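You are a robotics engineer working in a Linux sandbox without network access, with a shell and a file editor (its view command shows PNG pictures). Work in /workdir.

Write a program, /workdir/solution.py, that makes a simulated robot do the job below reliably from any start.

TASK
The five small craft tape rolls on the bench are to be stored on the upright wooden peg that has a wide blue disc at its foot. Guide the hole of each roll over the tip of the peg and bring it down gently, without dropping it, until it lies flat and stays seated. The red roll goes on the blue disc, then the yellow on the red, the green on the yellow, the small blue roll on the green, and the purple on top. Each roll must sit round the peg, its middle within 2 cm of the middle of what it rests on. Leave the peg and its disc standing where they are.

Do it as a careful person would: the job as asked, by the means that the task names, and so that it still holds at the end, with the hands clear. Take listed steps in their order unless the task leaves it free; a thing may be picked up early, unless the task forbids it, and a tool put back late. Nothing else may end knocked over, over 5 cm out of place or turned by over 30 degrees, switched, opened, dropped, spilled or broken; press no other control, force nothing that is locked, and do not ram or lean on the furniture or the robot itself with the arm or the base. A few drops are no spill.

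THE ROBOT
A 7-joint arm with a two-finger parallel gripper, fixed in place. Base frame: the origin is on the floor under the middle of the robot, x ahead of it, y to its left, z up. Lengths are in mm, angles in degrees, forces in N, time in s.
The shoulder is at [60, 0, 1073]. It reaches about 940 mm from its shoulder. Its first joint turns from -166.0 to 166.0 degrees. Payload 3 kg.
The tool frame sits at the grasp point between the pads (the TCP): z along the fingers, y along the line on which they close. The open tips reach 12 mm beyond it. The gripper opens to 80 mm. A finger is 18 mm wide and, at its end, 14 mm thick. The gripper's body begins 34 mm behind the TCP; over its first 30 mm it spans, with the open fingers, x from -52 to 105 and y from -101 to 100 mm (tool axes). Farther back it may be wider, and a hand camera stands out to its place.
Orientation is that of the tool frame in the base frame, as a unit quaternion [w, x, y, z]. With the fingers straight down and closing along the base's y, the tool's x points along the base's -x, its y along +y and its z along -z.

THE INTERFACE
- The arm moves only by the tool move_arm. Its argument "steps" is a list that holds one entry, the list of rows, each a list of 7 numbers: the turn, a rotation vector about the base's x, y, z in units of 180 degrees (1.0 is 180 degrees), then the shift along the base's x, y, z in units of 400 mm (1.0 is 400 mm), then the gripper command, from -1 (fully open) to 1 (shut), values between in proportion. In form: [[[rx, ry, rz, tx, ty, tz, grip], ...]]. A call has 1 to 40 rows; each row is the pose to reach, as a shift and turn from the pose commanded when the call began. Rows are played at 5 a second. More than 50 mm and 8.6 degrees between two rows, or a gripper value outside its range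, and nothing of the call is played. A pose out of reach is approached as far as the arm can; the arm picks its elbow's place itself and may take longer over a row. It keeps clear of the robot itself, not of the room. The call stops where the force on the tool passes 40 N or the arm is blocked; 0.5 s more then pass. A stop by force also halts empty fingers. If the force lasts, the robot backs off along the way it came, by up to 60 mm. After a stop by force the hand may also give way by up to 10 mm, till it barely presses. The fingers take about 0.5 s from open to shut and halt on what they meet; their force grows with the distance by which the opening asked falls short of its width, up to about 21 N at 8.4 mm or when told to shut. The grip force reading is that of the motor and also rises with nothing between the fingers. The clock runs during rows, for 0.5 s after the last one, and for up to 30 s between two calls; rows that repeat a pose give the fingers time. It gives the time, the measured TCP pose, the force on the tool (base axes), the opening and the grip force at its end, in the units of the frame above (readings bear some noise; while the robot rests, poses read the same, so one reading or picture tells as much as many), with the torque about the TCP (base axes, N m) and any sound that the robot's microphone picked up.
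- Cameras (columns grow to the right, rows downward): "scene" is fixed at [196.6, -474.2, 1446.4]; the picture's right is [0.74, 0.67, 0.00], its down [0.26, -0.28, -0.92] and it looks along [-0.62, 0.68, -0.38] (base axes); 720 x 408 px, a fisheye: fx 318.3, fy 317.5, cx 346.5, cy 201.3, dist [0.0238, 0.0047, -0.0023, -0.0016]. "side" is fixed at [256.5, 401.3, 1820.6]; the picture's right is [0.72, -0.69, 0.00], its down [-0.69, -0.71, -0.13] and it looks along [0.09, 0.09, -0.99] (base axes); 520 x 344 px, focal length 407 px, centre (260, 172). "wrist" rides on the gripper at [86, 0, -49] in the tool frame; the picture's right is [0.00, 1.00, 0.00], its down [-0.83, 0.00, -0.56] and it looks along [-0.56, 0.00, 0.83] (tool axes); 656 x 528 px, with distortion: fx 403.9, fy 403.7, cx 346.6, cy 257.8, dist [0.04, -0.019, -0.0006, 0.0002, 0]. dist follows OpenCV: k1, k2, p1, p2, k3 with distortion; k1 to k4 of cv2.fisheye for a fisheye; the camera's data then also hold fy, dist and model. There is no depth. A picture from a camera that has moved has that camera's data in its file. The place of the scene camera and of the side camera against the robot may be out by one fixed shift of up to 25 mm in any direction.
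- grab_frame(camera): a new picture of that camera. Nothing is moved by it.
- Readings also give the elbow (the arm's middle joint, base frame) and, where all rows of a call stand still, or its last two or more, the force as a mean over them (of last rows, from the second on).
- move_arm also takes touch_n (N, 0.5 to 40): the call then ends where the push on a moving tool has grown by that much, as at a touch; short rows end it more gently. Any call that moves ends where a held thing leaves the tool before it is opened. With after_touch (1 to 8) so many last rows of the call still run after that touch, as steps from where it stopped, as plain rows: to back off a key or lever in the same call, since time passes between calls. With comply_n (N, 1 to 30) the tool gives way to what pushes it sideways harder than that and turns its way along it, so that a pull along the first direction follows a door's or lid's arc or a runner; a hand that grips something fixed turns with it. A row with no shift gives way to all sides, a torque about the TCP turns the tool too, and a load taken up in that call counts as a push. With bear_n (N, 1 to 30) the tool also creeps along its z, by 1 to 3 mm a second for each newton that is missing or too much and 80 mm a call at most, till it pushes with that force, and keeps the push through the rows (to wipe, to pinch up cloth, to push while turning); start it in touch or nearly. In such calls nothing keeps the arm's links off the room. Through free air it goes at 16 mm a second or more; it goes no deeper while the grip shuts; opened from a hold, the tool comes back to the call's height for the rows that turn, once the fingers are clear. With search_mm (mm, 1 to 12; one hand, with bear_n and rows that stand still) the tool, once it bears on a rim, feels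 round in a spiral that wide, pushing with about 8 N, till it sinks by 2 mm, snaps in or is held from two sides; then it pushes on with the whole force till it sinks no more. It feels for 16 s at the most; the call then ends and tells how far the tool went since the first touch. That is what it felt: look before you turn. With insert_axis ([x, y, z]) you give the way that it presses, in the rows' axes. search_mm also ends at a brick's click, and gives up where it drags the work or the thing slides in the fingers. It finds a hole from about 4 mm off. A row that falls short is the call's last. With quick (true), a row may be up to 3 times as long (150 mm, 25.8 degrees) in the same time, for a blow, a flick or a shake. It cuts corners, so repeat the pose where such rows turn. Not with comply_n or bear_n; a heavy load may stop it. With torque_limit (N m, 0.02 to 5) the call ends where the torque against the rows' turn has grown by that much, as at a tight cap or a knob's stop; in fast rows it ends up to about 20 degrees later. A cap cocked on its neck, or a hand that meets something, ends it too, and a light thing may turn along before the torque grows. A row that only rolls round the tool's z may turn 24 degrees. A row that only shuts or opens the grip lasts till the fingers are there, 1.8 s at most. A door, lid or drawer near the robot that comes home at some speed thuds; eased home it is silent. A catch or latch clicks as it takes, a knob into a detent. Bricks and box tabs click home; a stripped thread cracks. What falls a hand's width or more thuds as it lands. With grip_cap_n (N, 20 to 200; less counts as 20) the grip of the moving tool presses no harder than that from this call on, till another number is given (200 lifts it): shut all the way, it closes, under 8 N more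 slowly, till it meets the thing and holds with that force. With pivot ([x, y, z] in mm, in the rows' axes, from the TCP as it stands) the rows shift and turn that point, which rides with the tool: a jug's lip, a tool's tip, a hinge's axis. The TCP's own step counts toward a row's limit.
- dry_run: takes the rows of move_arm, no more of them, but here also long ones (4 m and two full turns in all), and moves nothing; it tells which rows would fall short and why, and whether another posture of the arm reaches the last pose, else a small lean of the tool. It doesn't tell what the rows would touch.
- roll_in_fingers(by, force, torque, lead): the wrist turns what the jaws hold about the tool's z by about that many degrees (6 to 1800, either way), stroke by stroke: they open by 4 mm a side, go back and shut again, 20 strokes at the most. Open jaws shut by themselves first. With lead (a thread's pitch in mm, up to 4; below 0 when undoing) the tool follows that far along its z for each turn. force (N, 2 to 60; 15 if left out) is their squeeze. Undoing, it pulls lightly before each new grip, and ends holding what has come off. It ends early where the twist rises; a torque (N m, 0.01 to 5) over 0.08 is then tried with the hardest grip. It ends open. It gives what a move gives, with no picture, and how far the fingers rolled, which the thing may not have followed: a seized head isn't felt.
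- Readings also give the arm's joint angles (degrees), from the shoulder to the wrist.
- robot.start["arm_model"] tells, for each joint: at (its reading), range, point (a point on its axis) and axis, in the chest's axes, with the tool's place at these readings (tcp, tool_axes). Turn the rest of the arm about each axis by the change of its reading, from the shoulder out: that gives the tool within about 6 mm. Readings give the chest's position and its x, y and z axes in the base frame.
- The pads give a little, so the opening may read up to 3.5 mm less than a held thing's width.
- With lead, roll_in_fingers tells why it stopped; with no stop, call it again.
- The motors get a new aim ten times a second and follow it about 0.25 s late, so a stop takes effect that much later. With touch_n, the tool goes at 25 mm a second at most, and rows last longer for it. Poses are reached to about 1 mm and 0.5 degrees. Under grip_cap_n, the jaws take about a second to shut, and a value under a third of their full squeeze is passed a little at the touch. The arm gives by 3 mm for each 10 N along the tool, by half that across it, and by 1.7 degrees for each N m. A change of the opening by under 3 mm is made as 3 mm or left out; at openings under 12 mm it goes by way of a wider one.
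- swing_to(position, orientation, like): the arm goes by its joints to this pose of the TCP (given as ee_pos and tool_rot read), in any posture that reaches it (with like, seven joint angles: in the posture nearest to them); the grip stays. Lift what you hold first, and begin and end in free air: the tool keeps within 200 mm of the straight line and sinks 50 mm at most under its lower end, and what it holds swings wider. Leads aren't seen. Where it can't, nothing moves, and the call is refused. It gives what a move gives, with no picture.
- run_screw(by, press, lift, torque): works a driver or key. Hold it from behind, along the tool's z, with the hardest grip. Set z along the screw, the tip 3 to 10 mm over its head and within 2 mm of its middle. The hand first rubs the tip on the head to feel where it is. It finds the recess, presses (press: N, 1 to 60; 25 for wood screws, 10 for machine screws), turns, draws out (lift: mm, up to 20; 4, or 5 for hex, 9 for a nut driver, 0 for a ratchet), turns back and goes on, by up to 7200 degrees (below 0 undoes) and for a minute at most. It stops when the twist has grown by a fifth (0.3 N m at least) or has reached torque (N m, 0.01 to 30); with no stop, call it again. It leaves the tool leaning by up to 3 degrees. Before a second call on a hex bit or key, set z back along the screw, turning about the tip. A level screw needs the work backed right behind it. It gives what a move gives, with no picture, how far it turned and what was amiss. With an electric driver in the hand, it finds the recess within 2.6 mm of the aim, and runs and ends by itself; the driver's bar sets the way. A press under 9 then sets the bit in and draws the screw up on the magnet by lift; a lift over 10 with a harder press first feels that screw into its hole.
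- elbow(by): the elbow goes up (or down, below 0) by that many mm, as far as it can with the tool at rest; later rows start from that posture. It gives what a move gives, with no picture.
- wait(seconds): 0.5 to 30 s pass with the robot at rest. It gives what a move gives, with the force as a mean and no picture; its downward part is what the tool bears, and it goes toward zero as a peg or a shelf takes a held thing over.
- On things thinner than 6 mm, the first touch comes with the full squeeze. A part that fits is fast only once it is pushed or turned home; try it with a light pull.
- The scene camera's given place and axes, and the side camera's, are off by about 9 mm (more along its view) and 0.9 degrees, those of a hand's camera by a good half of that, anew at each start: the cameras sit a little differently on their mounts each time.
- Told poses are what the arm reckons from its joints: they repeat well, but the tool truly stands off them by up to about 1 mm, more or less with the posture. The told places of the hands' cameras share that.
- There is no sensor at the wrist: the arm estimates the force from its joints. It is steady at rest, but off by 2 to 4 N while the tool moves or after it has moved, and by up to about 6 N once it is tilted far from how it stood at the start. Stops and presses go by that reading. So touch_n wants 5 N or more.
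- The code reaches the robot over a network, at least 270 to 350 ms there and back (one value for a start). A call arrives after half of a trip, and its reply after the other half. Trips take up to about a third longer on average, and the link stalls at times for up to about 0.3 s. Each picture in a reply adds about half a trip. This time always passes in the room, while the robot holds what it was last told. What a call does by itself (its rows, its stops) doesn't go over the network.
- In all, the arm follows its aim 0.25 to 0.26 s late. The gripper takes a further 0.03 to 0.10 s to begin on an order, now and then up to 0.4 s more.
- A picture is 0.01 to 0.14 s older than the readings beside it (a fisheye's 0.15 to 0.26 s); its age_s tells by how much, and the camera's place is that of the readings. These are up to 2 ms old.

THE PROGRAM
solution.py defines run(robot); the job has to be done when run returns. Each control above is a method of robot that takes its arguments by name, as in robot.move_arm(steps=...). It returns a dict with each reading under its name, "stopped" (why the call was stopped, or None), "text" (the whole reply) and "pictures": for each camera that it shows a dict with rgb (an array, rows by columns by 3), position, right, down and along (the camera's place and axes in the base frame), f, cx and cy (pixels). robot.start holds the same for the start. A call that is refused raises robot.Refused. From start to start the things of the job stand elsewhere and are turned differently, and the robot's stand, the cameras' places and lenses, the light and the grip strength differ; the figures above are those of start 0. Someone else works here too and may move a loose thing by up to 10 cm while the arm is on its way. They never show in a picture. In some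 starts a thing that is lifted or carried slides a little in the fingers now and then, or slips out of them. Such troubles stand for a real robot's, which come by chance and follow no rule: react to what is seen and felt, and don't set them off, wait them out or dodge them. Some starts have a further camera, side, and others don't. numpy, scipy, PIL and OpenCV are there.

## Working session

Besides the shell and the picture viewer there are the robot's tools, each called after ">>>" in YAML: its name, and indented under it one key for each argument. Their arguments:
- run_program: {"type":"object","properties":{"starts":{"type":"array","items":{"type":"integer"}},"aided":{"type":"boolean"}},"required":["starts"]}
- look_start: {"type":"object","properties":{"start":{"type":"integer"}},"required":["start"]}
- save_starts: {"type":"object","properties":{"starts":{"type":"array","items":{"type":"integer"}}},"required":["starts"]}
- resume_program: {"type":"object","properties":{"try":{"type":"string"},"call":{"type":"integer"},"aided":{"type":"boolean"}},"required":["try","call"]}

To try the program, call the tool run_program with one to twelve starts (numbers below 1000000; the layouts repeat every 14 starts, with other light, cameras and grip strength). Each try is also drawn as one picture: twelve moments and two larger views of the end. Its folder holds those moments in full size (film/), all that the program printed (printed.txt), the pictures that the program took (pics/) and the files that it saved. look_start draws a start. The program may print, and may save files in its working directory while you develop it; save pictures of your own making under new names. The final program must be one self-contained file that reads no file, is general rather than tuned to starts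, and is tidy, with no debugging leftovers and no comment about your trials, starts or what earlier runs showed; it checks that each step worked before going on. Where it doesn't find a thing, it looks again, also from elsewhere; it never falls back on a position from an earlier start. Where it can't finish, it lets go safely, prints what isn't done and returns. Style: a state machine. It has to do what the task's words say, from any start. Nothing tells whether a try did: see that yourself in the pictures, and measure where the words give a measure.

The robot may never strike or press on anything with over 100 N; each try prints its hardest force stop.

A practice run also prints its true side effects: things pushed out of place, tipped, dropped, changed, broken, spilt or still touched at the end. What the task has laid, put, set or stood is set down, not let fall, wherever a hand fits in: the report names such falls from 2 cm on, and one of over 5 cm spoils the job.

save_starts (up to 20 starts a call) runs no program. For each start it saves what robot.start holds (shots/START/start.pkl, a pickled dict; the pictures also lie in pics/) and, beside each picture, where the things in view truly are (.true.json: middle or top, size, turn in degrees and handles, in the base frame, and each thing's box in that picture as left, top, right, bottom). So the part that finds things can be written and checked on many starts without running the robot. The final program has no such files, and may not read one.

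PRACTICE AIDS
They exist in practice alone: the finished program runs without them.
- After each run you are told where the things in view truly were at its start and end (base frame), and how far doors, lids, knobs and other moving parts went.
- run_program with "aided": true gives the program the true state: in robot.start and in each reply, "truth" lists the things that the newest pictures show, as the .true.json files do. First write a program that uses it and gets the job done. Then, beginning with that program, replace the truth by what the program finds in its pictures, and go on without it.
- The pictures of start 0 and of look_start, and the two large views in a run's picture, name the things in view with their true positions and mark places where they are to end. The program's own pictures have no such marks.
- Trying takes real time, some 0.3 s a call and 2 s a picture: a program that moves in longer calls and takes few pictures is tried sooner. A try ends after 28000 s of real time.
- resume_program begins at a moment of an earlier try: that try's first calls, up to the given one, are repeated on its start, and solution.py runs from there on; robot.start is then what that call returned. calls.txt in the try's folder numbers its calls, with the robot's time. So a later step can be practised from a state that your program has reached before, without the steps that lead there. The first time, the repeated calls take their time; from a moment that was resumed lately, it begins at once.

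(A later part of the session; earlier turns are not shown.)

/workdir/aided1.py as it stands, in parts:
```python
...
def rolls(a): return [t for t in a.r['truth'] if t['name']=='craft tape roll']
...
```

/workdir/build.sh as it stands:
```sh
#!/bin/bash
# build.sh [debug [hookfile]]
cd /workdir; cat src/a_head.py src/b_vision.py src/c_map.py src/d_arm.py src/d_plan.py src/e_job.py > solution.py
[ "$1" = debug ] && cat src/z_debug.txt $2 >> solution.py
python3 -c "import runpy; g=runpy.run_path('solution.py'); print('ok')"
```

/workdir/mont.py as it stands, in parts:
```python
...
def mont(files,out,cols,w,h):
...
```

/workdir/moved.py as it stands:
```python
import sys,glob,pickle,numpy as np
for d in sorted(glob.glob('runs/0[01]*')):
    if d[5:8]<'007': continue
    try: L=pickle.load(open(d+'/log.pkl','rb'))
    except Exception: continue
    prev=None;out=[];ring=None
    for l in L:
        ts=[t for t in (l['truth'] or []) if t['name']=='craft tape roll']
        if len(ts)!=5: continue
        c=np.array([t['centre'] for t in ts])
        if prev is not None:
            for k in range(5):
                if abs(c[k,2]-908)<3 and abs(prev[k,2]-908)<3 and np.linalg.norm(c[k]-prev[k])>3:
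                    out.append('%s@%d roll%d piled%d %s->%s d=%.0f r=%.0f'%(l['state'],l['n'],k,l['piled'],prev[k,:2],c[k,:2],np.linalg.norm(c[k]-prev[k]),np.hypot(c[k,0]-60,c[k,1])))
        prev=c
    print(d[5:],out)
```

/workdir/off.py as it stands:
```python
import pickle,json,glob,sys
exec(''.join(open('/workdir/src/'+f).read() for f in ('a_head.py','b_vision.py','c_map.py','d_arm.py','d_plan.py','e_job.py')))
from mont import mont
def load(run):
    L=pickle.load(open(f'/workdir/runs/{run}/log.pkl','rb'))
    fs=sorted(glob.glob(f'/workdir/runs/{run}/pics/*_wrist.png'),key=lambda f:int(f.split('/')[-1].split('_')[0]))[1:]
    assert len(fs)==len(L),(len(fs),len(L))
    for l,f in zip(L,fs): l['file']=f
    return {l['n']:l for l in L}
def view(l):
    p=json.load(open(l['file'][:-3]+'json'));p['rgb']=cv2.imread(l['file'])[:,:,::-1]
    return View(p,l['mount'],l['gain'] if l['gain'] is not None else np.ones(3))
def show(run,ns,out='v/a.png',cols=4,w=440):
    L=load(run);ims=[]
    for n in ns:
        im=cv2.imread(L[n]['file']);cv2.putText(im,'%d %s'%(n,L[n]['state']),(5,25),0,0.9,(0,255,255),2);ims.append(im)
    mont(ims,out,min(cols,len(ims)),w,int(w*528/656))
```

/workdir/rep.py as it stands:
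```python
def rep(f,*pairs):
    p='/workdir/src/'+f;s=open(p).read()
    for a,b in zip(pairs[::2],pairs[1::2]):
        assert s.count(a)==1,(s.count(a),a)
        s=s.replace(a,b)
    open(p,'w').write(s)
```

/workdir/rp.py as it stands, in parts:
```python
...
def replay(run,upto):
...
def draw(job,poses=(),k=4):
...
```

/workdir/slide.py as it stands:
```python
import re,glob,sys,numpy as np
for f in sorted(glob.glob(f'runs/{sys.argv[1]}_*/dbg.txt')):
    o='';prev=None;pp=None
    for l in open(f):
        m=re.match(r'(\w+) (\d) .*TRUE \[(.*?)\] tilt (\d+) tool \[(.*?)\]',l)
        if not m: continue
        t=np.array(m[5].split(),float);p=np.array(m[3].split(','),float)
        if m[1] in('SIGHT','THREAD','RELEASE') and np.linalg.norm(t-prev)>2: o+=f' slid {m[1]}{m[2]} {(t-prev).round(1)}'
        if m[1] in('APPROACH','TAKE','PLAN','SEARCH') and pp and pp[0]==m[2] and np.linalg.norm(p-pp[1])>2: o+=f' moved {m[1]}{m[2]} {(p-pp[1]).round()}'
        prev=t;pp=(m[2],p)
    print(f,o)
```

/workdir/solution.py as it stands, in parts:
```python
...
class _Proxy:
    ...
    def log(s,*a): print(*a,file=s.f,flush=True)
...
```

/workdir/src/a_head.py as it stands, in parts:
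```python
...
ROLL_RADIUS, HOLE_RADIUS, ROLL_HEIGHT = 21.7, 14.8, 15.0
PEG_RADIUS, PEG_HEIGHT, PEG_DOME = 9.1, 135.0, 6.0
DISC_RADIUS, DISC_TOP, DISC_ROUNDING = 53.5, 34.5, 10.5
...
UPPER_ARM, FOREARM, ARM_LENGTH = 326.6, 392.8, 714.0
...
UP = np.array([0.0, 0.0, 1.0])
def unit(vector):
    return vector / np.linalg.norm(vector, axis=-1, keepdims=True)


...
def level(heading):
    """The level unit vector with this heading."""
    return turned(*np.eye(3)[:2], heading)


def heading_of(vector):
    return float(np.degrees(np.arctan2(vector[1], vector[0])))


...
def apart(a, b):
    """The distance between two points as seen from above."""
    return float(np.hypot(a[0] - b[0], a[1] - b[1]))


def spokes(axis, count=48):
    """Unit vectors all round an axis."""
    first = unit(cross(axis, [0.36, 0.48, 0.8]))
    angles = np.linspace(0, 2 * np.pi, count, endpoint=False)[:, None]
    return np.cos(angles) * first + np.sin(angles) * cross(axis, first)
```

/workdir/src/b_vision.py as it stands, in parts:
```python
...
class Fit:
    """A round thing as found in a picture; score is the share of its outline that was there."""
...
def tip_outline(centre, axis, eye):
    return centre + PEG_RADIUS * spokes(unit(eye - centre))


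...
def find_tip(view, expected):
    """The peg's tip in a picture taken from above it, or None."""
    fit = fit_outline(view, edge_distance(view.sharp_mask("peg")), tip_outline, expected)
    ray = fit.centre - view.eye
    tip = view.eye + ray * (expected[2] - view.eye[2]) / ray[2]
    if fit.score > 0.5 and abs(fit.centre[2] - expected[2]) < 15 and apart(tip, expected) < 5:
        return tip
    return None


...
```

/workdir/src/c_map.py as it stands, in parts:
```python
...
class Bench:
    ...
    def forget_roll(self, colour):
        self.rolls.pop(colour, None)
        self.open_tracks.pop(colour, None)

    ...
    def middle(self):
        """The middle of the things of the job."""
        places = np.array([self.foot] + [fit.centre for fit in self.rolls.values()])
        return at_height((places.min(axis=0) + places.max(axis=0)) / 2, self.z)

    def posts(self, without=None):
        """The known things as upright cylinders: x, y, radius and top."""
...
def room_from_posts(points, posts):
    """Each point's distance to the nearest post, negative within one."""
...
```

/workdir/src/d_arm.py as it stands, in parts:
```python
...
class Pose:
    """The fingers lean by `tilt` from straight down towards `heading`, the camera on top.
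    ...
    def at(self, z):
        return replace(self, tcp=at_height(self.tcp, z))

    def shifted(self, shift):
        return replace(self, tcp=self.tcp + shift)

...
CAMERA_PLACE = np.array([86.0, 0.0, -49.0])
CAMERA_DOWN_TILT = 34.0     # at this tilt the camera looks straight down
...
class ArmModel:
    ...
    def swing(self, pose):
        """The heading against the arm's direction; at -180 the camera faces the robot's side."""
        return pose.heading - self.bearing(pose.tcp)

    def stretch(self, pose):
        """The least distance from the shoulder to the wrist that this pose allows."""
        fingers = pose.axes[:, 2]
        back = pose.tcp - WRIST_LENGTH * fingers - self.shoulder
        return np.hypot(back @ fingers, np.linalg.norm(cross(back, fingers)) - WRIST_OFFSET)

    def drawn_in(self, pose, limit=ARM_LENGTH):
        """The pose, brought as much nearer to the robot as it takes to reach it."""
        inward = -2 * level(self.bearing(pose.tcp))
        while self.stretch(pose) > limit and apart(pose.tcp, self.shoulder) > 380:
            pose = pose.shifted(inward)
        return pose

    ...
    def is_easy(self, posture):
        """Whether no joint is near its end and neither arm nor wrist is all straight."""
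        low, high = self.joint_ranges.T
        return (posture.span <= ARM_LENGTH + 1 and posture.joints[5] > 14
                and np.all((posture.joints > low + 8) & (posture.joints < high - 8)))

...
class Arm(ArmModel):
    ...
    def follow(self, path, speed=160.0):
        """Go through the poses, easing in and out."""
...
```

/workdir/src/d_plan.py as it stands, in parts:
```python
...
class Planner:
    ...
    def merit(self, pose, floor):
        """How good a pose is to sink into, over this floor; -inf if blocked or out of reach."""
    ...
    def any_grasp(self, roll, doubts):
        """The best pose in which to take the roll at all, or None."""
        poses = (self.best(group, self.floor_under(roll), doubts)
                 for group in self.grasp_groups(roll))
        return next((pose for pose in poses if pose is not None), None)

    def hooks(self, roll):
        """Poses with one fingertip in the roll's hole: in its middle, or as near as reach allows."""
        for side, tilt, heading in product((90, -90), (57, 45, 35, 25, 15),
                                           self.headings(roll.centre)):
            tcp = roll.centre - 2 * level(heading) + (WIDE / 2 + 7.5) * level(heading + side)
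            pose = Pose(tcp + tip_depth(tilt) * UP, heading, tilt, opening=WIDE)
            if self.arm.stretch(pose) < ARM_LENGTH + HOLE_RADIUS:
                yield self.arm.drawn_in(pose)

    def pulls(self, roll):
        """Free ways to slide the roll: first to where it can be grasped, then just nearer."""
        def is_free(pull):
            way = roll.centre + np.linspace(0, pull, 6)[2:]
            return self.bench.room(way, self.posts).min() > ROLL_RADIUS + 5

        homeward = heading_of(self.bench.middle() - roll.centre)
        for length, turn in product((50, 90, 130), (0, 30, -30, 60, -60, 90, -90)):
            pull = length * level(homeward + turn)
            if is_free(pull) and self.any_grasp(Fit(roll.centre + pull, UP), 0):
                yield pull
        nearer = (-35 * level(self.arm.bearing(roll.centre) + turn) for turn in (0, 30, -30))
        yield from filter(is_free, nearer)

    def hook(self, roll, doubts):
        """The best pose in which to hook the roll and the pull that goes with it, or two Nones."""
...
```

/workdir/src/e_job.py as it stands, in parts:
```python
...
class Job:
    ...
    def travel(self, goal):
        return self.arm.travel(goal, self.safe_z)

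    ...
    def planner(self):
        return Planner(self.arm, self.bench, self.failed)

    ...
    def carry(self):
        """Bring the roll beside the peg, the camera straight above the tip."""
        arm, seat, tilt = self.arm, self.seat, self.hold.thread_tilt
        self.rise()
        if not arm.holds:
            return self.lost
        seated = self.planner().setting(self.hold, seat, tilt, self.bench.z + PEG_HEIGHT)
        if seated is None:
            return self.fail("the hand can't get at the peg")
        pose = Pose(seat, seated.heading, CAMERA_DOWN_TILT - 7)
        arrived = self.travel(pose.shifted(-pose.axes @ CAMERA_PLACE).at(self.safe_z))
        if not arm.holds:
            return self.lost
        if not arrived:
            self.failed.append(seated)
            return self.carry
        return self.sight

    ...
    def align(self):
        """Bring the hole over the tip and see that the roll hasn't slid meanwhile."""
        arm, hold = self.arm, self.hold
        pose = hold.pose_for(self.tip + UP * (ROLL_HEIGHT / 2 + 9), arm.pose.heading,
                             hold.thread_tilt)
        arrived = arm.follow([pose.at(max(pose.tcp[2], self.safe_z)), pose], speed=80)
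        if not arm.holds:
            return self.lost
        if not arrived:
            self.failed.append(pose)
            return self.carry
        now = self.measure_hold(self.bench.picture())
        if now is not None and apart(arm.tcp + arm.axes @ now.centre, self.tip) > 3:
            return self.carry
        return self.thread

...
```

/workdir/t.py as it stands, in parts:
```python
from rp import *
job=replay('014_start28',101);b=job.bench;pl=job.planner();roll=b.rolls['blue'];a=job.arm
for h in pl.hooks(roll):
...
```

```bash
cd /workdir && python3 - <<'E'
from rep import rep
rep('d_arm.py','posture.span <= ARM_LENGTH + 1 and','posture.span <= ARM_LENGTH + 2 and')
rep('d_plan.py','''            if self.arm.stretch(pose) < ARM_LENGTH + HOLE_RADIUS:
                yield self.arm.drawn_in(pose)
''','''            if self.arm.stretch(pose) < ARM_LENGTH + 8:
                yield self.arm.drawn_in(pose, ARM_LENGTH - 2)
''')
E
cat > grid.py <<'E'
from rp import *
from multiprocessing import Pool
cv2.setNumThreads(1)
def f(a):
    run,n,c0=a
    job=replay(run,n);b=job.bench;b.piled=3;b.forget_roll('green');b.forget_roll('blue');im,px=draw(job,k=8);cnt={}
    for dx in range(-100,101,20):
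      for dy in range(-100,101,20):
        p=np.array([c0[0]+dx,c0[1]+dy,b.z+7.5]);b.forget_roll('blue')
        if np.hypot(dx,dy)>102 or room_from_posts(p[None],b.posts())[0]<25 or apart(p,b.foot+[120,93,0])<72: continue
        roll=b.rolls['blue']=Fit(p,UP);pl=job.planner();r='X'
        for d in range(2):
            g=pl.any_grasp(roll,d)
            if g: r=('s' if g.tilt>40 else 'r');break
            g,pull=pl.hook(roll,d)
            if g: r='h' if np.linalg.norm(pull)>40 else 'n';break
        col=(0,0,255) if r=='X' else (0,160,255) if d else (0,200,0)
        cv2.putText(im,r,(px(p)[0]-6,px(p)[1]+6),0,0.7,col,2);cnt[r,d]=cnt.get((r,d),0)+1
    x,y=px(c0);print(run,cnt);return im[max(0,y-350):y+450,x-400:x+400]
with Pool(2) as p: ims=p.map(f,[('014_start28',101,(471,767)),('011_start1',85,(551,699))])
mont(ims,'v/a.png',2,700,700)
E
time OMP_NUM_THREADS=1 python3 grid.py
```

```text
real	4m52.899s
user	8m30.777s
sys	0m0.591s
```

View /workdir/v/a.png

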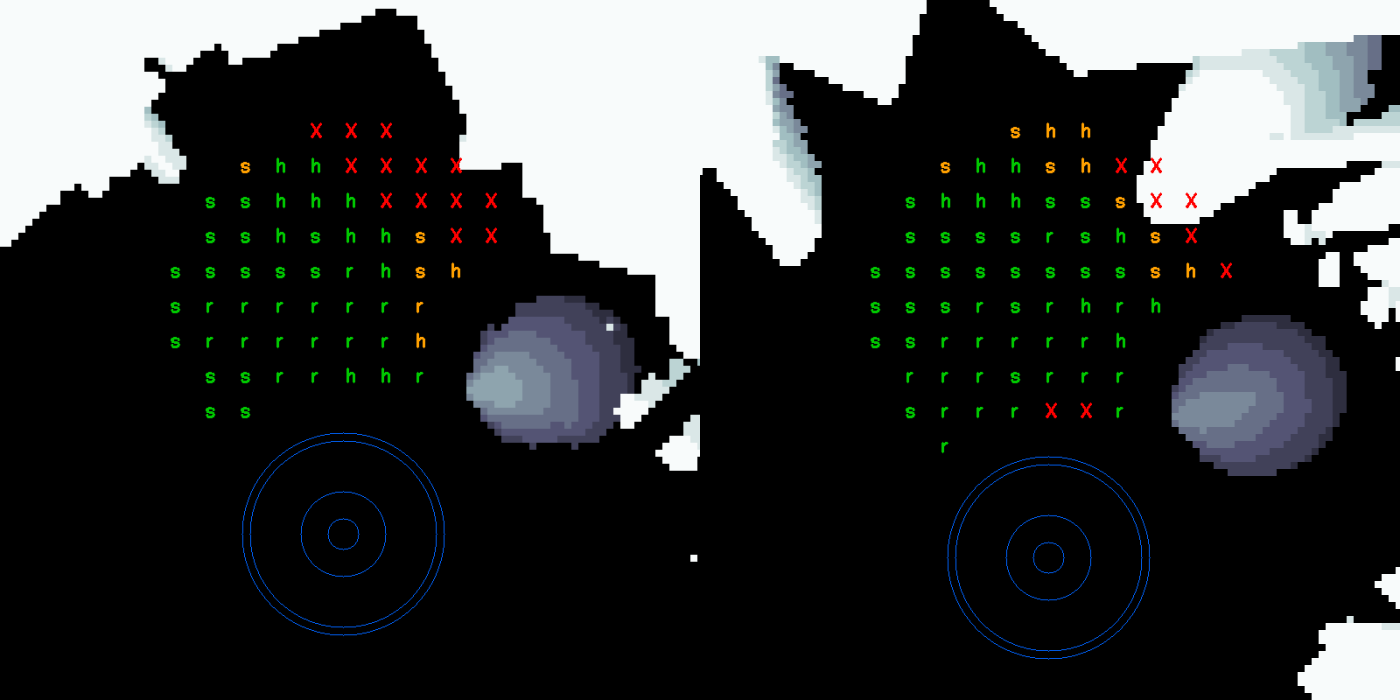

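```bash
cd /workdir && cat > t.py <<'E'
from rp import *
job=replay('011_start1',85);b=job.bench;b.piled=3;b.forget_roll('green');a=job.arm
for c in ((571,639),(591,639)):
    roll=b.rolls['blue']=Fit(np.array([*c,b.z+7.5]),UP);pl=job.planner();print(apart(c,b.foot),apart(c,b.shoulder))
    hs=list(pl.hooks(roll));print([(round(a.swing(h)),h.tilt,round(m)) for h in hs for m in [pl.merit(h,b.z)] if m>-1e9])
    print([p.round() for p in pl.pulls(roll)],heading_of(b.middle()-roll.centre))
E
python3 t.py
```

```text
85.98606038368602 818.1225300308017
[(-57, 35, 15), (-52, 35, 16), (-3, 25, 14), (2, 25, 15), (7, 25, 17), (-18, 15, -199), (-13, 15, 9), (-8, 15, 13), (-3, 15, 16), (2, 15, 18), (7, 15, 18)]
[] -74.02278858249394
92.94146988530429 830.7589747598277
[(-23, 25, 10), (-18, 25, 11), (-13, 25, 11), (-8, 25, 10), (-3, 25, 12), (2, 25, 13), (-28, 15, 12), (-23, 15, 16), (-18, 15, 13), (-13, 15, -192), (-8, 15, -194), (-3, 15, -191), (2, 15, 12), (7, 15, 7)]
[] -85.2369159062829
```

```bash
cd /workdir && python3 - <<'E'
from rep import rep
rep('d_plan.py','product((50, 90, 130), (0, 30, -30, 60, -60, 90, -90)):','product((50, 90, 130), sorted(range(-120, 121, 30), key=abs)):')
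E
python3 slide.py 014 | tail -14 | cut -c1-220
cat > hooks/slip.txt <<'E'
_plan={}
def _hook(n,job,P):
    if not _plan:
        rng=np.random.default_rng(int(P.start['pictures']['wrist']['rgb'].sum()))
        kinds=[('carry',0,0.35),('carry',1,0.5),('carry',1,1.0),('thread',0,0.5),('align',0,0.6)]
        for k,i in enumerate(rng.permutation(5)): _plan[k]=kinds[i]
        _plan['x']=0;print(_plan)
        real=P.move_arm
        def mv(fn=None,**k):
            kind=_plan.get(job.bench.piled)
            if fn is None and kind and kind[0]==P.state:
                _plan['x']+=1
                if _plan['x']==kind[1]+1:
                    del _plan[job.bench.piled];_plan['x']=0
                    rows=k['steps'][0];rows=rows[:max(1,int(len(rows)*kind[2]))];l=rows[-1]
                    P.log('SLIP',kind)
                    o=real(steps=[rows+[l[:6]+[-0.3]]*3+[l]*3]);o['stopped']='held thing left';return o
            return real(fn,**k)
        P.move_arm=mv
E
./build.sh debug hooks/slip.txt
```

```text
runs/014_start17/dbg.txt 
runs/014_start18/dbg.txt 
runs/014_start19/dbg.txt 
runs/014_start20/dbg.txt 
runs/014_start21/dbg.txt 
runs/014_start22/dbg.txt  slid SIGHT1 [ 1.8 -0.7  1.8] slid SIGHT2 [ 1.3 -1.   1.8]
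runs/014_start23/dbg.txt 
runs/014_start24/dbg.txt 
runs/014_start25/dbg.txt 
runs/014_start26/dbg.txt 
runs/014_start27/dbg.txt 
runs/014_start28/dbg.txt  moved PLAN3 [42. 78.  0.]
ok
```

>>> run_program:
  starts: [30,31,32,38]
  aided: true

```text
start 30: the program ran to its end; ended at 445 s after 195 calls; force stops 0; side effects: washi tipped; washi was dropped, not set down; washi was dropped, not set down; washi was dropped, not set down; washi was dropped, not set down; picture: runs/016_start30/film.png
truly, at the start (base frame, mm): craft tape roll middle [310.0, 527.0, 908.0], turned 38.0 degrees; blue ring middle [431.0, 672.0, 924.0], turned -135.0 degrees; craft tape roll middle [359.0, 610.0, 908.0], turned 47.0 degrees; craft tape roll middle [479.0, 546.0, 907.0], turned -44.0 degrees; craft tape roll middle [267.0, 796.0, 908.0], turned -80.0 degrees; craft tape roll middle [584.0, 602.0, 908.0], turned -179.0 degrees; badge blank middle [552.0, 354.0, 902.0], turned -45.0 degrees
truly, at the end (base frame, mm): craft tape roll middle [431.0, 673.0, 942.0], turned -106.0 degrees; blue ring middle [431.0, 672.0, 924.0], turned -135.0 degrees; craft tape roll middle [431.0, 672.0, 957.0], turned 45.0 degrees; craft tape roll middle [432.0, 673.0, 972.0], turned -57.0 degrees; craft tape roll middle [432.0, 672.0, 987.0], turned 152.0 degrees; craft tape roll middle [432.0, 672.0, 1002.0], turned -164.0 degrees; stacking rings middle [431.0, 672.0, 967.0], turned -135.0 degrees; badge blank middle [552.0, 354.0, 902.0], turned -45.0 degrees; blue paint dish middle [552.0, 764.0, 906.0], turned -135.0 degrees; badge press die middle [725.0, 457.0, 922.0], slid to 0.0 (shut 0.0, open 80.0); badge press lever middle [786.0, 492.0, 1144.0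], turned to -0.0 degrees (shut 0.0, open 60.0); badge press ram middle [785.0, 516.0, 965.0], slid to -0.0 (shut 0.0, open 25.0); badge press middle [767.0, 499.0, 975.0], turned -45.0 degrees; flat paint brush middle [561.0, 912.0, 987.0], turned -133.0 degrees; acrylic paint bottle middle [775.0, 771.0, 947.0], turned -17.0 degrees; acrylic paint bottle middle [699.0, 848.0, 947.0], turned -36.0 degrees
truly, parts that move: badge press lever turns from 0 (shut) to 60 (open) degrees: -0 at the start, -0 to -0 on the way, -0 at the end; badge press die slides from 0 (shut) to 80 (open) mm: 0 at the start, 0 to 0 on the way, 0 at the end; badge press ram slides from 0 (shut) to 25 (open) mm: -0 at the start, -0 to -0 on the way, -0 at the end; embossing roller pattern flap turns from 0 (shut) to 110 (open) degrees: -0 at the start, -0 to -0 on the way, -0 at the end; embossing roller platform slides from 0 (shut) to 220 (open) mm: 0 at the start, 0 to 0 on the way, 0 at the end; embossing roller crank turns from 0 (shut) to 840 (open) degrees: 0 at the start, 0 to 0 on the way, 0 at the end; comb binder comb lever turns from 0 (shut) to 50 (open) degrees: 0 at the start, 0 to 0 on the way, 0 at the end
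{0: ('thread', 0, 0.5), 1: ('carry', 0, 0.35), 2: ('align', 0, 0.6), 3: ('carry', 1, 1.0), 4: ('carry', 1, 0.5), 'x': 0}
Done: all five rolls are on the peg.

start 31: the program ran to its end; ended at 451 s after 192 calls; force stops 0; side effects: washi tipped; washi was dropped, not set down; washi was dropped, not set down; washi was dropped, not set down; picture: runs/016_start31/film.png
truly, at the start (base frame, mm): craft tape roll middle [225.0, 468.0, 908.0], turned 37.0 degrees; blue ring middle [396.0, 566.0, 924.0], turned -135.0 degrees; craft tape roll middle [255.0, 538.0, 908.0], turned -113.0 degrees; craft tape roll middle [334.0, 485.0, 907.0], turned -172.0 degrees; craft tape roll middle [285.0, 619.0, 908.0], turned 78.0 degrees; craft tape roll middle [504.0, 411.0, 907.0], turned 95.0 degrees; badge blank middle [516.0, 248.0, 902.0], turned -45.0 degrees
truly, at the end (base frame, mm): craft tape roll middle [397.0, 566.0, 942.0], turned -40.0 degrees; blue ring middle [396.0, 566.0, 924.0], turned -135.0 degrees; craft tape roll middle [396.0, 567.0, 957.0], turned -105.0 degrees; craft tape roll middle [395.0, 566.0, 972.0], turned -149.0 degrees; craft tape roll middle [395.0, 566.0, 987.0], turned 52.0 degrees; craft tape roll middle [395.0, 566.0, 1002.0], turned 117.0 degrees; stacking rings middle [396.0, 566.0, 967.0], turned -135.0 degrees; embossing roller pattern flap middle [118.0, 797.0, 938.0], turned to -0.0 degrees (shut 0.0, open 110.0); blue paint dish middle [516.0, 658.0, 906.0], turned -135.0 degrees; embossing roller platform middle [120.0, 799.0, 929.0], slid to 0.0 (shut 0.0, open 220.0); embossing roller crank middle [211.0, 863.0, 959.0], turned to 0.0 degrees (shut 0.0, open 840.0); embossing roller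 middle [198.0, 877.0, 945.0], turned -45.0 degrees; flat paint brush middle [525.0, 806.0, 987.0], turned -133.0 degrees; brush pot middle [509.0, 820.0, 948.0], turned -135.0 degrees; badge blank middle [516.0, 248.0, 902.0], turned -45.0 degrees
truly, parts that move: badge press lever turns from 0 (shut) to 60 (open) degrees: -0 at the start, -0 to -0 on the way, -0 at the end; badge press die slides from 0 (shut) to 80 (open) mm: 0 at the start, 0 to 0 on the way, 0 at the end; badge press ram slides from 0 (shut) to 25 (open) mm: -0 at the start, -0 to -0 on the way, -0 at the end; embossing roller pattern flap turns from 0 (shut) to 110 (open) degrees: -0 at the start, -0 to -0 on the way, -0 at the end; embossing roller platform slides from 0 (shut) to 220 (open) mm: 0 at the start, 0 to 0 on the way, 0 at the end; embossing roller crank turns from 0 (shut) to 840 (open) degrees: 0 at the start, 0 to 0 on the way, 0 at the end; comb binder comb lever turns from 0 (shut) to 50 (open) degrees: 0 at the start, 0 to 0 on the way, 0 at the end
{0: ('carry', 0, 0.35), 1: ('carry', 1, 1.0), 2: ('align', 0, 0.6), 3: ('carry', 1, 0.5), 4: ('thread', 0, 0.5), 'x': 0}
Done: all five rolls are on the peg.

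start 32: the program ran to its end; ended at 410 s after 186 calls; force stops 0; side effects: washi tipped; washi tipped; washi was dropped, not set down; washi was dropped, not set down; washi was dropped, not set down; washi was dropped, not set down; picture: runs/016_start32/film.png
truly, at the start (base frame, mm): craft tape roll middle [366.0, 397.0, 908.0], turned 106.0 degrees; blue ring middle [467.0, 566.0, 924.0], turned -135.0 degrees; craft tape roll middle [279.0, 593.0, 908.0], turned 56.0 degrees; craft tape roll middle [552.0, 369.0, 908.0], turned -28.0 degrees; craft tape roll middle [397.0, 646.0, 908.0], turned 72.0 degrees; craft tape roll middle [624.0, 430.0, 908.0], turned -118.0 degrees; badge blank middle [587.0, 247.0, 902.0], turned -45.0 degrees; badge press die middle [761.0, 351.0, 922.0], slid to 0.0 (shut 0.0, open 80.0); badge press lever middle [822.0, 386.0, 1144.0], turned to -0.0 degrees (shut 0.0, open 60.0)
truly, at the end (base frame, mm): craft tape roll middle [467.0, 566.0, 942.0], turned -32.0 degrees; blue ring middle [467.0, 566.0, 924.0], turned -135.0 degrees; craft tape roll middle [467.0, 565.0, 957.0], turned 11.0 degrees; craft tape roll middle [468.0, 565.0, 972.0], turned -24.0 degrees; craft tape roll middle [466.0, 566.0, 987.0], turned 47.0 degrees; craft tape roll middle [466.0, 566.0, 1002.0], turned -117.0 degrees; stacking rings middle [467.0, 566.0, 967.0], turned -135.0 degrees; embossing roller pattern flap middle [189.0, 797.0, 938.0], turned to -0.0 degrees (shut 0.0, open 110.0); embossing roller platform middle [191.0, 799.0, 929.0], slid to 0.0 (shut 0.0, open 220.0); blue paint dish middle [587.0, 658.0, 906.0], turned -135.0 degrees; embossing roller crank middle [282.0, 863.0, 959.0],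 turned to 0.0 degrees (shut 0.0, open 840.0); embossing roller middle [269.0, 877.0, 945.0], turned -45.0 degrees; flat paint brush middle [596.0, 806.0, 987.0], turned -133.0 degrees; brush pot middle [580.0, 820.0, 948.0], turned -135.0 degrees; badge blank middle [587.0, 247.0, 902.0], turned -45.0 degrees
truly, parts that move: badge press die slides from 0 (shut) to 80 (open) mm: 0 at the start, 0 to 0 on the way, 0 at the end; badge press lever turns from 0 (shut) to 60 (open) degrees: -0 at the start, -0 to -0 on the way, -0 at the end; badge press ram slides from 0 (shut) to 25 (open) mm: -0 at the start, -0 to -0 on the way, -0 at the end; embossing roller pattern flap turns from 0 (shut) to 110 (open) degrees: -0 at the start, -0 to -0 on the way, -0 at the end; embossing roller crank turns from 0 (shut) to 840 (open) degrees: 0 at the start, 0 to 0 on the way, 0 at the end; embossing roller platform slides from 0 (shut) to 220 (open) mm: 0 at the start, 0 to 0 on the way, 0 at the end; binding chest top drawer slides from 0 (shut) to 432 (open) mm: 0 at the start, 0 to 0 on the way, 0 at the end
{0: ('carry', 1, 1.0), 1: ('thread', 0, 0.5), 2: ('align', 0, 0.6), 3: ('carry', 1, 0.5), 4: ('carry', 0, 0.35), 'x': 0}
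Done: all five rolls are on the peg.

start 38: the program ran to its end; ended at 434 s after 194 calls; force stops 0; side effects: washi tipped; washi tipped; washi was dropped, not set down; washi was dropped, not set down; washi was dropped, not set down; picture: runs/016_start38/film.png
truly, at the start (base frame, mm): craft tape roll middle [525.0, 194.0, 908.0], turned -99.0 degrees; blue ring middle [680.0, 120.0, 924.0], turned 180.0 degrees; craft tape roll middle [472.0, 310.0, 908.0], turned -102.0 degrees; craft tape roll middle [548.0, 77.0, 907.0], turned 96.0 degrees; craft tape roll middle [642.0, 283.0, 908.0], turned 152.0 degrees; craft tape roll middle [611.0, 0.0, 908.0], turned -88.0 degrees; badge blank middle [540.0, -190.0, 902.0], turned -90.0 degrees; stacking rings middle [680.0, 120.0, 967.0], turned 180.0 degrees; badge press die middle [736.0, -240.0, 922.0], slid to 0.0 (shut 0.0, open 80.0); badge press lever middle [804.0, -258.0, 1144.0], turned to -0.0 degrees (shut 0.0, open 60.0)
truly, at the end (base frame, mm): craft tape roll middle [680.0, 120.0, 942.0], turned 4.0 degrees; blue ring middle [680.0, 120.0, 924.0], turned 180.0 degrees; craft tape roll middle [680.0, 120.0, 957.0], turned -90.0 degrees; craft tape roll middle [680.0, 120.0, 972.0], turned 52.0 degrees; craft tape roll middle [680.0, 120.0, 987.0], turned 152.0 degrees; craft tape roll middle [680.0, 120.0, 1002.0], turned 26.0 degrees; stacking rings middle [680.0, 120.0, 967.0], turned 180.0 degrees; badge blank middle [540.0, -190.0, 902.0], turned -90.0 degrees; blue paint dish middle [830.0, 100.0, 906.0], turned 180.0 degrees; badge press die middle [736.0, -240.0, 922.0], slid to 0.0 (shut 0.0, open 80.0); badge press lever middle [804.0, -258.0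, 1144.0], turned to -0.0 degrees (shut 0.0, open 60.0); badge press ram middle [820.0, -240.0, 965.0], slid to -0.0 (shut 0.0, open 25.0); badge press middle [795.0, -240.0, 975.0], turned -90.0 degrees; flat paint brush middle [941.0, 198.0, 987.0], turned -178.0 degrees; acrylic paint bottle middle [993.0, -54.0, 947.0], turned -62.0 degrees; acrylic paint bottle middle [994.0, 55.0, 947.0], turned -81.0 degrees
truly, parts that move: badge press die slides from 0 (shut) to 80 (open) mm: 0 at the start, 0 to 0 on the way, 0 at the end; badge press lever turns from 0 (shut) to 60 (open) degrees: -0 at the start, -0 to -0 on the way, -0 at the end; badge press ram slides from 0 (shut) to 25 (open) mm: -0 at the start, -0 to -0 on the way, -0 at the end; embossing roller pattern flap turns from 0 (shut) to 110 (open) degrees: -0 at the start, -0 to -0 on the way, -0 at the end; embossing roller crank turns from 0 (shut) to 840 (open) degrees: 0 at the start, 0 to 0 on the way, 0 at the end; embossing roller platform slides from 0 (shut) to 220 (open) mm: 0 at the start, 0 to 0 on the way, 0 at the end; comb binder comb lever turns from 0 (shut) to 50 (open) degrees: 0 at the start, 0 to 0 on the way, 0 at the end
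{0: ('thread', 0, 0.5), 1: ('align', 0, 0.6), 2: ('carry', 1, 0.5), 3: ('carry', 0, 0.35), 4: ('carry', 1, 1.0), 'x': 0}
Done: all five rolls are on the peg.
```

```bash
cd /workdir && for s in 30 31 32 38; do echo == $s; grep -E '^[A-Z]' runs/016_start$s/dbg.txt | awk '/^SLIP/{printf "\n%s ",$0; next} /^SEARCH|^LAY_D|^BLOCK/{printf "%s{%s} ",$1,gensub(/.*TRUE (.*) tool.*/,"\\1",1); next} /^NEXT/{printf "NEXT{%s} ",gensub(/.*tilt (.*) tool.*/,"\\1",1);next} {printf "%s ",tolower(substr($1,1,4))}' 2>&1 | head -20; done; grep -E 'leant' runs/016_*/dbg.txt | cut -c1-200
```

```text
== 30
find surv plan hove appr take carr sigh alig thre 
SLIP ('thread', 0, 0.5) lost insp NEXT{0} plan hove appr take carr 
SLIP ('carry', 0, 0.35) lost SEARCH{[360.0, 608.0, 908.0] tilt 0} plan hove appr take carr sigh alig thre rele insp NEXT{0} plan hove appr take carr sigh alig 
SLIP ('align', 0, 0.6) lost insp SEARCH{[277.0, 651.0, 908.0] tilt 0} plan hove appr take carr sigh alig thre rele insp NEXT{0} plan look plan hove appr take carr 
SLIP ('carry', 1, 1.0) lost SEARCH{[506.0, 552.0, 908.0] tilt 180} plan look plan hove appr take carr sigh alig thre rele insp NEXT{180} plan hove appr take carr 
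SLIP ('carry', 1, 0.5) lost SEARCH{[523.0, 612.0, 908.0] tilt 0} plan hove appr take carr sigh alig thre rele insp NEXT{0} fini == 31
find surv plan hove BLOCKED{[225.0, 468.0, 908.0] tilt 0} plan hove appr take carr 
SLIP ('carry', 0, 0.35) lost SEARCH{[224.0, 468.0, 908.0] tilt 0} plan hove appr take carr sigh alig thre rele insp NEXT{0} plan hove appr take carr 
SLIP ('carry', 1, 1.0) lost SEARCH{[208.0, 562.0, 908.0] tilt 180} plan hove appr take carr sigh alig thre rele insp NEXT{180} plan hove appr take carr sigh alig 
SLIP ('align', 0, 0.6) lost insp SEARCH{[465.0, 429.0, 908.0] tilt 0} plan look plan hove appr take carr sigh alig thre rele insp NEXT{0} plan hove appr take carr 
SLIP ('carry', 1, 0.5) lost SEARCH{[314.0, 585.0, 908.0] tilt 0} plan hove appr take carr sigh alig thre rele insp NEXT{0} plan hove appr take carr sigh alig thre 
SLIP ('thread', 0, 0.5) lost insp NEXT{0} fini == 32
find surv plan hove appr take carr 
SLIP ('carry', 1, 1.0) lost SEARCH{[320.0, 604.0, 908.0] tilt 180} plan look plan hove appr take carr sigh alig thre rele insp NEXT{180} plan hove appr take carr sigh alig thre 
SLIP ('thread', 0, 0.5) lost insp NEXT{0} plan hove appr take carr sigh alig 
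SLIP ('align', 0, 0.6) lost insp SEARCH{[325.0, 597.0, 908.0] tilt 0} plan hove appr take carr sigh alig thre rele insp NEXT{0} plan hove appr take carr 
SLIP ('carry', 1, 0.5) lost SEARCH{[347.0, 621.0, 908.0] tilt 180} plan hove appr take carr sigh alig thre rele insp NEXT{180} plan hove appr take carr 
SLIP ('carry', 0, 0.35) lost SEARCH{[623.0, 429.0, 908.0] tilt 0} plan hove appr take carr sigh alig thre rele insp NEXT{0} fini == 38
find surv plan hove appr take carr sigh alig thre 
SLIP ('thread', 0, 0.5) lost insp NEXT{0} plan look plan hove appr take carr sigh alig 
SLIP ('align', 0, 0.6) lost insp SEARCH{[655.0, 13.0, 908.0] tilt 0} plan look plan hove appr take carr sigh alig thre rele insp NEXT{0} plan hove appr take carr 
SLIP ('carry', 1, 0.5) lost SEARCH{[538.0, 137.0, 908.0] tilt 180} plan hove appr take carr sigh alig thre rele insp NEXT{180} plan hove appr take carr 
SLIP ('carry', 0, 0.35) lost SEARCH{[642.0, 283.0, 908.0] tilt 0} plan hove appr take carr sigh alig thre rele insp NEXT{0} plan hove appr take carr 
SLIP ('carry', 1, 1.0) lost SEARCH{[626.0, -3.0, 908.0] tilt 180} plan hove appr take carr sigh alig thre rele insp NEXT{180} fini 
```

```bash
cd /workdir && mkdir -p bak/src_016 && cp src/* bak/src_016/ && python3 - <<'E'
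from rep import rep
rep('b_vision.py','''    return centre + PEG_RADIUS * spokes(unit(eye - centre))
''','''    """The far half of the peg's head, and the two sides of its shaft just below."""
    head = [level(heading_of(centre - eye) + turn) for turn in range(-90, 91, 6)]
    sides = [head[end] - depth * axis for end in (0, -1) for depth in np.linspace(0.3, 2.5, 8)]
    return centre + PEG_RADIUS * np.array(head + sides)
''','''    """The peg's tip in a picture taken from above it, or None."""''','''    """The peg's tip in a picture that shows it against the disc, or None."""''')
rep('e_job.py','''        """Bring the roll beside the peg, the camera straight above the tip."""''','''        """Bring the roll, level, to where the camera sees the peg just past it."""''',
'''        pose = Pose(seat, seated.heading, CAMERA_DOWN_TILT - 7)
        arrived = self.travel(pose.shifted(-pose.axes @ CAMERA_PLACE).at(self.safe_z))
''','''        beside = seated.shifted(-(DISC_RADIUS + ROLL_RADIUS) * level(seated.heading))
        arrived = self.travel(beside.at(self.safe_z + 60))
''','''        arrived = arm.follow([pose.at(max(pose.tcp[2], self.safe_z)), pose], speed=80)''','''        arrived = arm.follow([pose.shifted(20 * UP), pose], speed=80)''')
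E
./build.sh debug
```

```text
ok
```

>>> run_program:
  starts: [42,43,44,52]
  aided: true

```text
start 42: the program ran to its end; ended at 179 s after 112 calls; force stops 0; side effects: none; picture: runs/017_start42/film.png
truly, at the start (base frame, mm): craft tape roll middle [350.0, 562.0, 908.0], turned 145.0 degrees; blue ring middle [467.0, 636.0, 924.0], turned -135.0 degrees; craft tape roll middle [294.0, 703.0, 908.0], turned -53.0 degrees; craft tape roll middle [432.0, 375.0, 908.0], turned 150.0 degrees; craft tape roll middle [471.0, 767.0, 908.0], turned -139.0 degrees; craft tape roll middle [513.0, 519.0, 908.0], turned -107.0 degrees
truly, at the end (base frame, mm): craft tape roll middle [420.0, 517.0, 908.0], turned 22.0 degrees; blue ring middle [467.0, 636.0, 924.0], turned -135.0 degrees; craft tape roll middle [294.0, 703.0, 908.0], turned -53.0 degrees; craft tape roll middle [432.0, 375.0, 908.0], turned 150.0 degrees; craft tape roll middle [471.0, 767.0, 908.0], turned -139.0 degrees; craft tape roll middle [513.0, 519.0, 908.0], turned -107.0 degrees; stacking rings middle [467.0, 636.0, 967.0], turned -135.0 degrees; badge blank middle [587.0, 318.0, 902.0], turned -45.0 degrees; blue paint dish middle [587.0, 728.0, 906.0], turned -135.0 degrees; badge press die middle [761.0, 421.0, 922.0], slid to 0.0 (shut 0.0, open 80.0); flat paint brush middle [596.0, 876.0, 987.0], turned -133.0 degrees; badge press lever middle [822.0, 457.0, 1144.0], turned to -0.0 degrees (shut 0.0, open 60.0); badge press ram middle [820.0, 481.0, 965.0], slid to -0.0 (shut 0.0, open 25.0); brush pot middle [580.0, 891.0, 948.0], turned -135.0 degrees; badge press middle [803.0, 463.0, 975.0], turned -45.0 degrees; embossing roller pattern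 flap middle [189.0, 868.0, 938.0], turned to -0.0 degrees (shut 0.0, open 110.0)
truly, parts that move: embossing roller pattern flap turns from 0 (shut) to 110 (open) degrees: -0 at the start, -0 to -0 on the way, -0 at the end; embossing roller platform slides from 0 (shut) to 220 (open) mm: 0 at the start, 0 to 0 on the way, 0 at the end; embossing roller crank turns from 0 (shut) to 840 (open) degrees: 0 at the start, 0 to 0 on the way, 0 at the end; badge press lever turns from 0 (shut) to 60 (open) degrees: -0 at the start, -0 to -0 on the way, -0 at the end; badge press die slides from 0 (shut) to 80 (open) mm: 0 at the start, 0 to 0 on the way, 0 at the end; badge press ram slides from 0 (shut) to 25 (open) mm: -0 at the start, -0 to -0 on the way, -0 at the end
Not done: too many attempts. Not on the peg: red, yellow, green, blue, purple.

start 43: the program ran to its end; ended at 188 s after 112 calls; force stops 0; side effects: none; picture: runs/017_start43/film.png
truly, at the start (base frame, mm): craft tape roll middle [485.0, 479.0, 908.0], turned 33.0 degrees; blue ring middle [549.0, 554.0, 924.0], turned -135.0 degrees; craft tape roll middle [363.0, 577.0, 908.0], turned 162.0 degrees; craft tape roll middle [430.0, 379.0, 907.0], turned 171.0 degrees; craft tape roll middle [551.0, 699.0, 908.0], turned 75.0 degrees; craft tape roll middle [648.0, 441.0, 907.0], turned -135.0 degrees; badge blank middle [587.0, 318.0, 902.0], turned -45.0 degrees
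truly, at the end (base frame, mm): craft tape roll middle [426.0, 503.0, 908.0], turned 39.0 degrees; blue ring middle [549.0, 554.0, 924.0], turned -135.0 degrees; craft tape roll middle [363.0, 577.0, 908.0], turned 162.0 degrees; craft tape roll middle [430.0, 379.0, 907.0], turned 171.0 degrees; craft tape roll middle [551.0, 699.0, 908.0], turned 75.0 degrees; craft tape roll middle [648.0, 441.0, 907.0], turned -135.0 degrees; stacking rings middle [549.0, 554.0, 967.0], turned -135.0 degrees; badge blank middle [587.0, 318.0, 902.0], turned -45.0 degrees; blue paint dish middle [669.0, 646.0, 906.0], turned -135.0 degrees; flat paint brush middle [678.0, 794.0, 987.0], turned -133.0 degrees; brush pot middle [662.0, 809.0, 948.0], turned -135.0 degrees
truly, parts that move: badge press lever turns from 0 (shut) to 60 (open) degrees: -0 at the start, -0 to -0 on the way, -0 at the end; badge press die slides from 0 (shut) to 80 (open) mm: 0 at the start, 0 to 0 on the way, 0 at the end; embossing roller pattern flap turns from 0 (shut) to 110 (open) degrees: -0 at the start, -0 to -0 on the way, -0 at the end; badge press ram slides from 0 (shut) to 25 (open) mm: 0 at the start, 0 to 0 on the way, 0 at the end; binding chest top drawer slides from 0 (shut) to 432 (open) mm: 0 at the start, 0 to 0 on the way, 0 at the end; embossing roller platform slides from 0 (shut) to 220 (open) mm: 0 at the start, 0 to 0 on the way, 0 at the end
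Not done: too many attempts. Not on the peg: red, yellow, green, blue, purple.

start 44: the program ran to its end; ended at 301 s after 157 calls; force stops 0; side effects: none; picture: runs/017_start44/film.png
truly, at the start (base frame, mm): craft tape roll middle [310.0, 527.0, 908.0], turned 38.0 degrees; blue ring middle [431.0, 672.0, 924.0], turned -135.0 degrees; craft tape roll middle [359.0, 610.0, 908.0], turned 48.0 degrees; craft tape roll middle [479.0, 546.0, 907.0], turned -43.0 degrees; craft tape roll middle [267.0, 796.0, 908.0], turned -80.0 degrees; craft tape roll middle [584.0, 603.0, 908.0], turned -179.0 degrees; badge blank middle [551.0, 354.0, 902.0], turned -45.0 degrees
truly, at the end (base frame, mm): craft tape roll middle [431.0, 672.0, 942.0], turned -86.0 degrees; blue ring middle [431.0, 672.0, 924.0], turned -135.0 degrees; craft tape roll middle [432.0, 672.0, 957.0], turned 45.0 degrees; craft tape roll middle [483.0, 550.0, 908.0], turned -48.0 degrees; craft tape roll middle [267.0, 796.0, 908.0], turned -80.0 degrees; craft tape roll middle [584.0, 603.0, 908.0], turned -179.0 degrees; stacking rings middle [431.0, 672.0, 967.0], turned -135.0 degrees; badge blank middle [551.0, 354.0, 902.0], turned -45.0 degrees; blue paint dish middle [551.0, 764.0, 906.0], turned -135.0 degrees; badge press die middle [725.0, 457.0, 922.0], slid to 0.0 (shut 0.0, open 80.0); badge press lever middle [786.0, 492.0, 1144.0], turned to -0.0 degrees (shut 0.0, open 60.0); badge press ram middle [785.0, 516.0, 965.0], slid to -0.0 (shut 0.0, open 25.0); badge press middle [767.0, 499.0, 975.0], turned -45.0 degrees; acrylic paint bottle middle [775.0, 771.0, 947.0], turned -17.0 degrees; acrylic paint bottle middle [699.0, 848.0,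 947.0], turned -36.0 degrees; acrylic paint bottle middle [742.0, 813.0, 947.0], turned -27.0 degrees
truly, parts that move: badge press lever turns from 0 (shut) to 60 (open) degrees: -0 at the start, -0 to -0 on the way, -0 at the end; badge press die slides from 0 (shut) to 80 (open) mm: 0 at the start, 0 to 0 on the way, 0 at the end; badge press ram slides from 0 (shut) to 25 (open) mm: -0 at the start, -0 to -0 on the way, -0 at the end; embossing roller pattern flap turns from 0 (shut) to 110 (open) degrees: -0 at the start, -0 to -0 on the way, -0 at the end; embossing roller platform slides from 0 (shut) to 220 (open) mm: 0 at the start, 0 to 0 on the way, 0 at the end; embossing roller crank turns from 0 (shut) to 840 (open) degrees: 0 at the start, 0 to 0 on the way, 0 at the end
Not done: too many attempts. Not on the peg: green, blue, purple.

start 52: the program ran to its end; ended at 236 s after 135 calls; force stops 0; side effects: none; picture: runs/017_start52/film.png
truly, at the start (base frame, mm): craft tape roll middle [525.0, 194.0, 908.0], turned -99.0 degrees; blue ring middle [680.0, 120.0, 924.0], turned 180.0 degrees; craft tape roll middle [472.0, 310.0, 908.0], turned -102.0 degrees; craft tape roll middle [548.0, 77.0, 907.0], turned 96.0 degrees; craft tape roll middle [642.0, 283.0, 908.0], turned 152.0 degrees; craft tape roll middle [611.0, 0.0, 908.0], turned -88.0 degrees; badge blank middle [540.0, -190.0, 902.0], turned -90.0 degrees; stacking rings middle [680.0, 120.0, 967.0], turned 180.0 degrees; badge press die middle [736.0, -240.0, 922.0], slid to 0.0 (shut 0.0, open 80.0); badge press lever middle [804.0, -258.0, 1144.0], turned to -0.0 degrees (shut 0.0, open 60.0); badge press ram middle [820.0, -240.0, 965.0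], slid to -0.0 (shut 0.0, open 25.0); badge press middle [795.0, -240.0, 975.0], turned -90.0 degrees; blue paint dish middle [830.0, 100.0, 906.0], turned 180.0 degrees
truly, at the end (base frame, mm): craft tape roll middle [680.0, 119.0, 942.0], turned 4.0 degrees; blue ring middle [680.0, 120.0, 924.0], turned 180.0 degrees; craft tape roll middle [557.0, 299.0, 908.0], turned -148.0 degrees; craft tape roll middle [548.0, 77.0, 907.0], turned 96.0 degrees; craft tape roll middle [642.0, 283.0, 908.0], turned 152.0 degrees; craft tape roll middle [611.0, 0.0, 908.0], turned -88.0 degrees; embossing roller pattern flap middle [647.0, 480.0, 938.0], turned to -0.0 degrees (shut 0.0, open 110.0); embossing roller platform middle [650.0, 480.0, 929.0], slid to 0.0 (shut 0.0, open 220.0); stacking rings middle [680.0, 120.0, 967.0], turned 180.0 degrees; embossing roller crank middle [760.0, 460.0, 959.0], turned to 0.0 degrees (shut 0.0, open 840.0); embossing roller middle [760.0, 480.0, 945.0], turned -90.0 degrees; blue paint dish middle [830.0, 100.0, 906.0], turned 180.0 degrees; flat paint brush middle [941.0, 198.0, 987.0], turned -178.0 degrees; brush pot middle [940.0, 220.0, 948.0], turned 180.0 degrees
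truly, parts that move: badge press die slides from 0 (shut) to 80 (open) mm: 0 at the start, 0 to 0 on the way, 0 at the end; badge press lever turns from 0 (shut) to 60 (open) degrees: -0 at the start, -0 to -0 on the way, -0 at the end; badge press ram slides from 0 (shut) to 25 (open) mm: -0 at the start, -0 to -0 on the way, -0 at the end; embossing roller pattern flap turns from 0 (shut) to 110 (open) degrees: -0 at the start, -0 to -0 on the way, -0 at the end; embossing roller crank turns from 0 (shut) to 840 (open) degrees: 0 at the start, 0 to 0 on the way, 0 at the end; embossing roller platform slides from 0 (shut) to 220 (open) mm: 0 at the start, 0 to 0 on the way, 0 at the end
Not done: too many attempts. Not on the peg: yellow, green, blue, purple.
```

```bash
cd /workdir && grep -A24 -m1 '^CARRY' runs/017_start42/dbg.txt | cut -c1-200; python3 - <<'E'
from off import *
ims=[]
for run in ('017_start42','017_start43','017_start44','017_start52'):
    L=[l for l in load(run).values() if l['state'] in('sight','align')][-4:]
    L=L[:2] if L[0]['state']=='sight' else L[1:3]
    ims+=[cv2.imread(l['file']) for l in L]
mont(ims,'v/a.png',4,440,354)
E
```

```text
CARRY 0 swing -309 t50 sv0 hold [-5.8  0.  11.4] 50 TRUE [354.0, 564.0, 908.0] tilt 0 tool [-2.3 -0.1  8.9] 
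    #20 t=35 [355.9, 558.7, 1078.9] w 43.6 q [55, 6, 0, 119, 66, 46, 77] F [0.6, -1.5, -2.2] 
    #21 t=37 [473.5, 559.6, 1139.1] w 43.6 q [53, 10, -3, 108, 60, 38, 95] F [1.1, -0.6, -2.6] 
SIGHT 0 swing -321 t50 sv0 hold [-5.8  0.  11.4] 50 TRUE [473.0, 564.0, 1131.0] tilt 0 tool [-3.4 -0.3  8.6] 
    #22 pic
       find_held red [ 476.5  563.4 1130.5] lean 1 score 0.90
       find_disc None
REFIND_PEG 0 swing -321 t50 sv0 hold [-4.3  3.2  8.3] 49 TRUE [473.0, 564.0, 1131.0] tilt 0 tool [-3.4 -0.3  8.6] 
    #23 t=40 [519.3, 517.5, 1218.6] w 43.6 q [42, 24, -6, 70, 41, 88, 87] F [-0.2, -1.2, -2.9] 
    #24 pic
       find_disc [470.3 636.2 924.5] lean 0 score 1.00
CARRY 0 swing -281 t38 sv3 hold [-4.3  3.2  8.3] 49 TRUE [517.0, 520.0, 1210.0] tilt 12 tool [-2.7 -0.3  8.9] 
    #25 t=43 [469.0, 556.8, 1138.8] w 43.6 q [52, 9, -2, 109, 60, 37, 96] F [1.6, -1.2, -2.1] 
SIGHT 0 swing -321 t50 sv0 hold [-4.3  3.2  8.3] 49 TRUE [468.0, 562.0, 1131.0] tilt 0 tool [-2.6 -0.8  9. ] 
    #26 pic
       find_held red [ 471.4  561.1 1130.3] lean 1 score 0.86
       find_disc None
REFIND_PEG 0 swing -321 t50 sv0 hold [-3.8  2.6  8.7] 49 TRUE [468.0, 562.0, 1131.0] tilt 0 tool [-2.6 -0.8  9. ] 
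    #27 t=46 [517.8, 516.7, 1218.7] w 43.6 q [45, 24, -9, 71, 42, 88, 87] F [0.7, -1.5, -1.2] 
    #28 pic
       find_disc [470.  636.2 924.8] lean 0 score 1.00
CARRY 0 swing -281 t38 sv3 hold [-3.8  2.6  8.7] 49 TRUE [516.0, 519.0, 1210.0] tilt 12 tool [-3.1 -0.   8.6] 
    #29 t=49 [477.0, 556.4, 1138.5] w 43.6 q [53, 11, -5, 106, 60, 44, 92] F [1.0, -0.4, -1.7] 
SIGHT 0 swing -316 t50 sv0 hold [-3.8  2.6  8.7] 49 TRUE [476.0, 561.0, 1131.0] tilt 0 tool [-2.7 -0.4  8.4] 
    #30 pic
```

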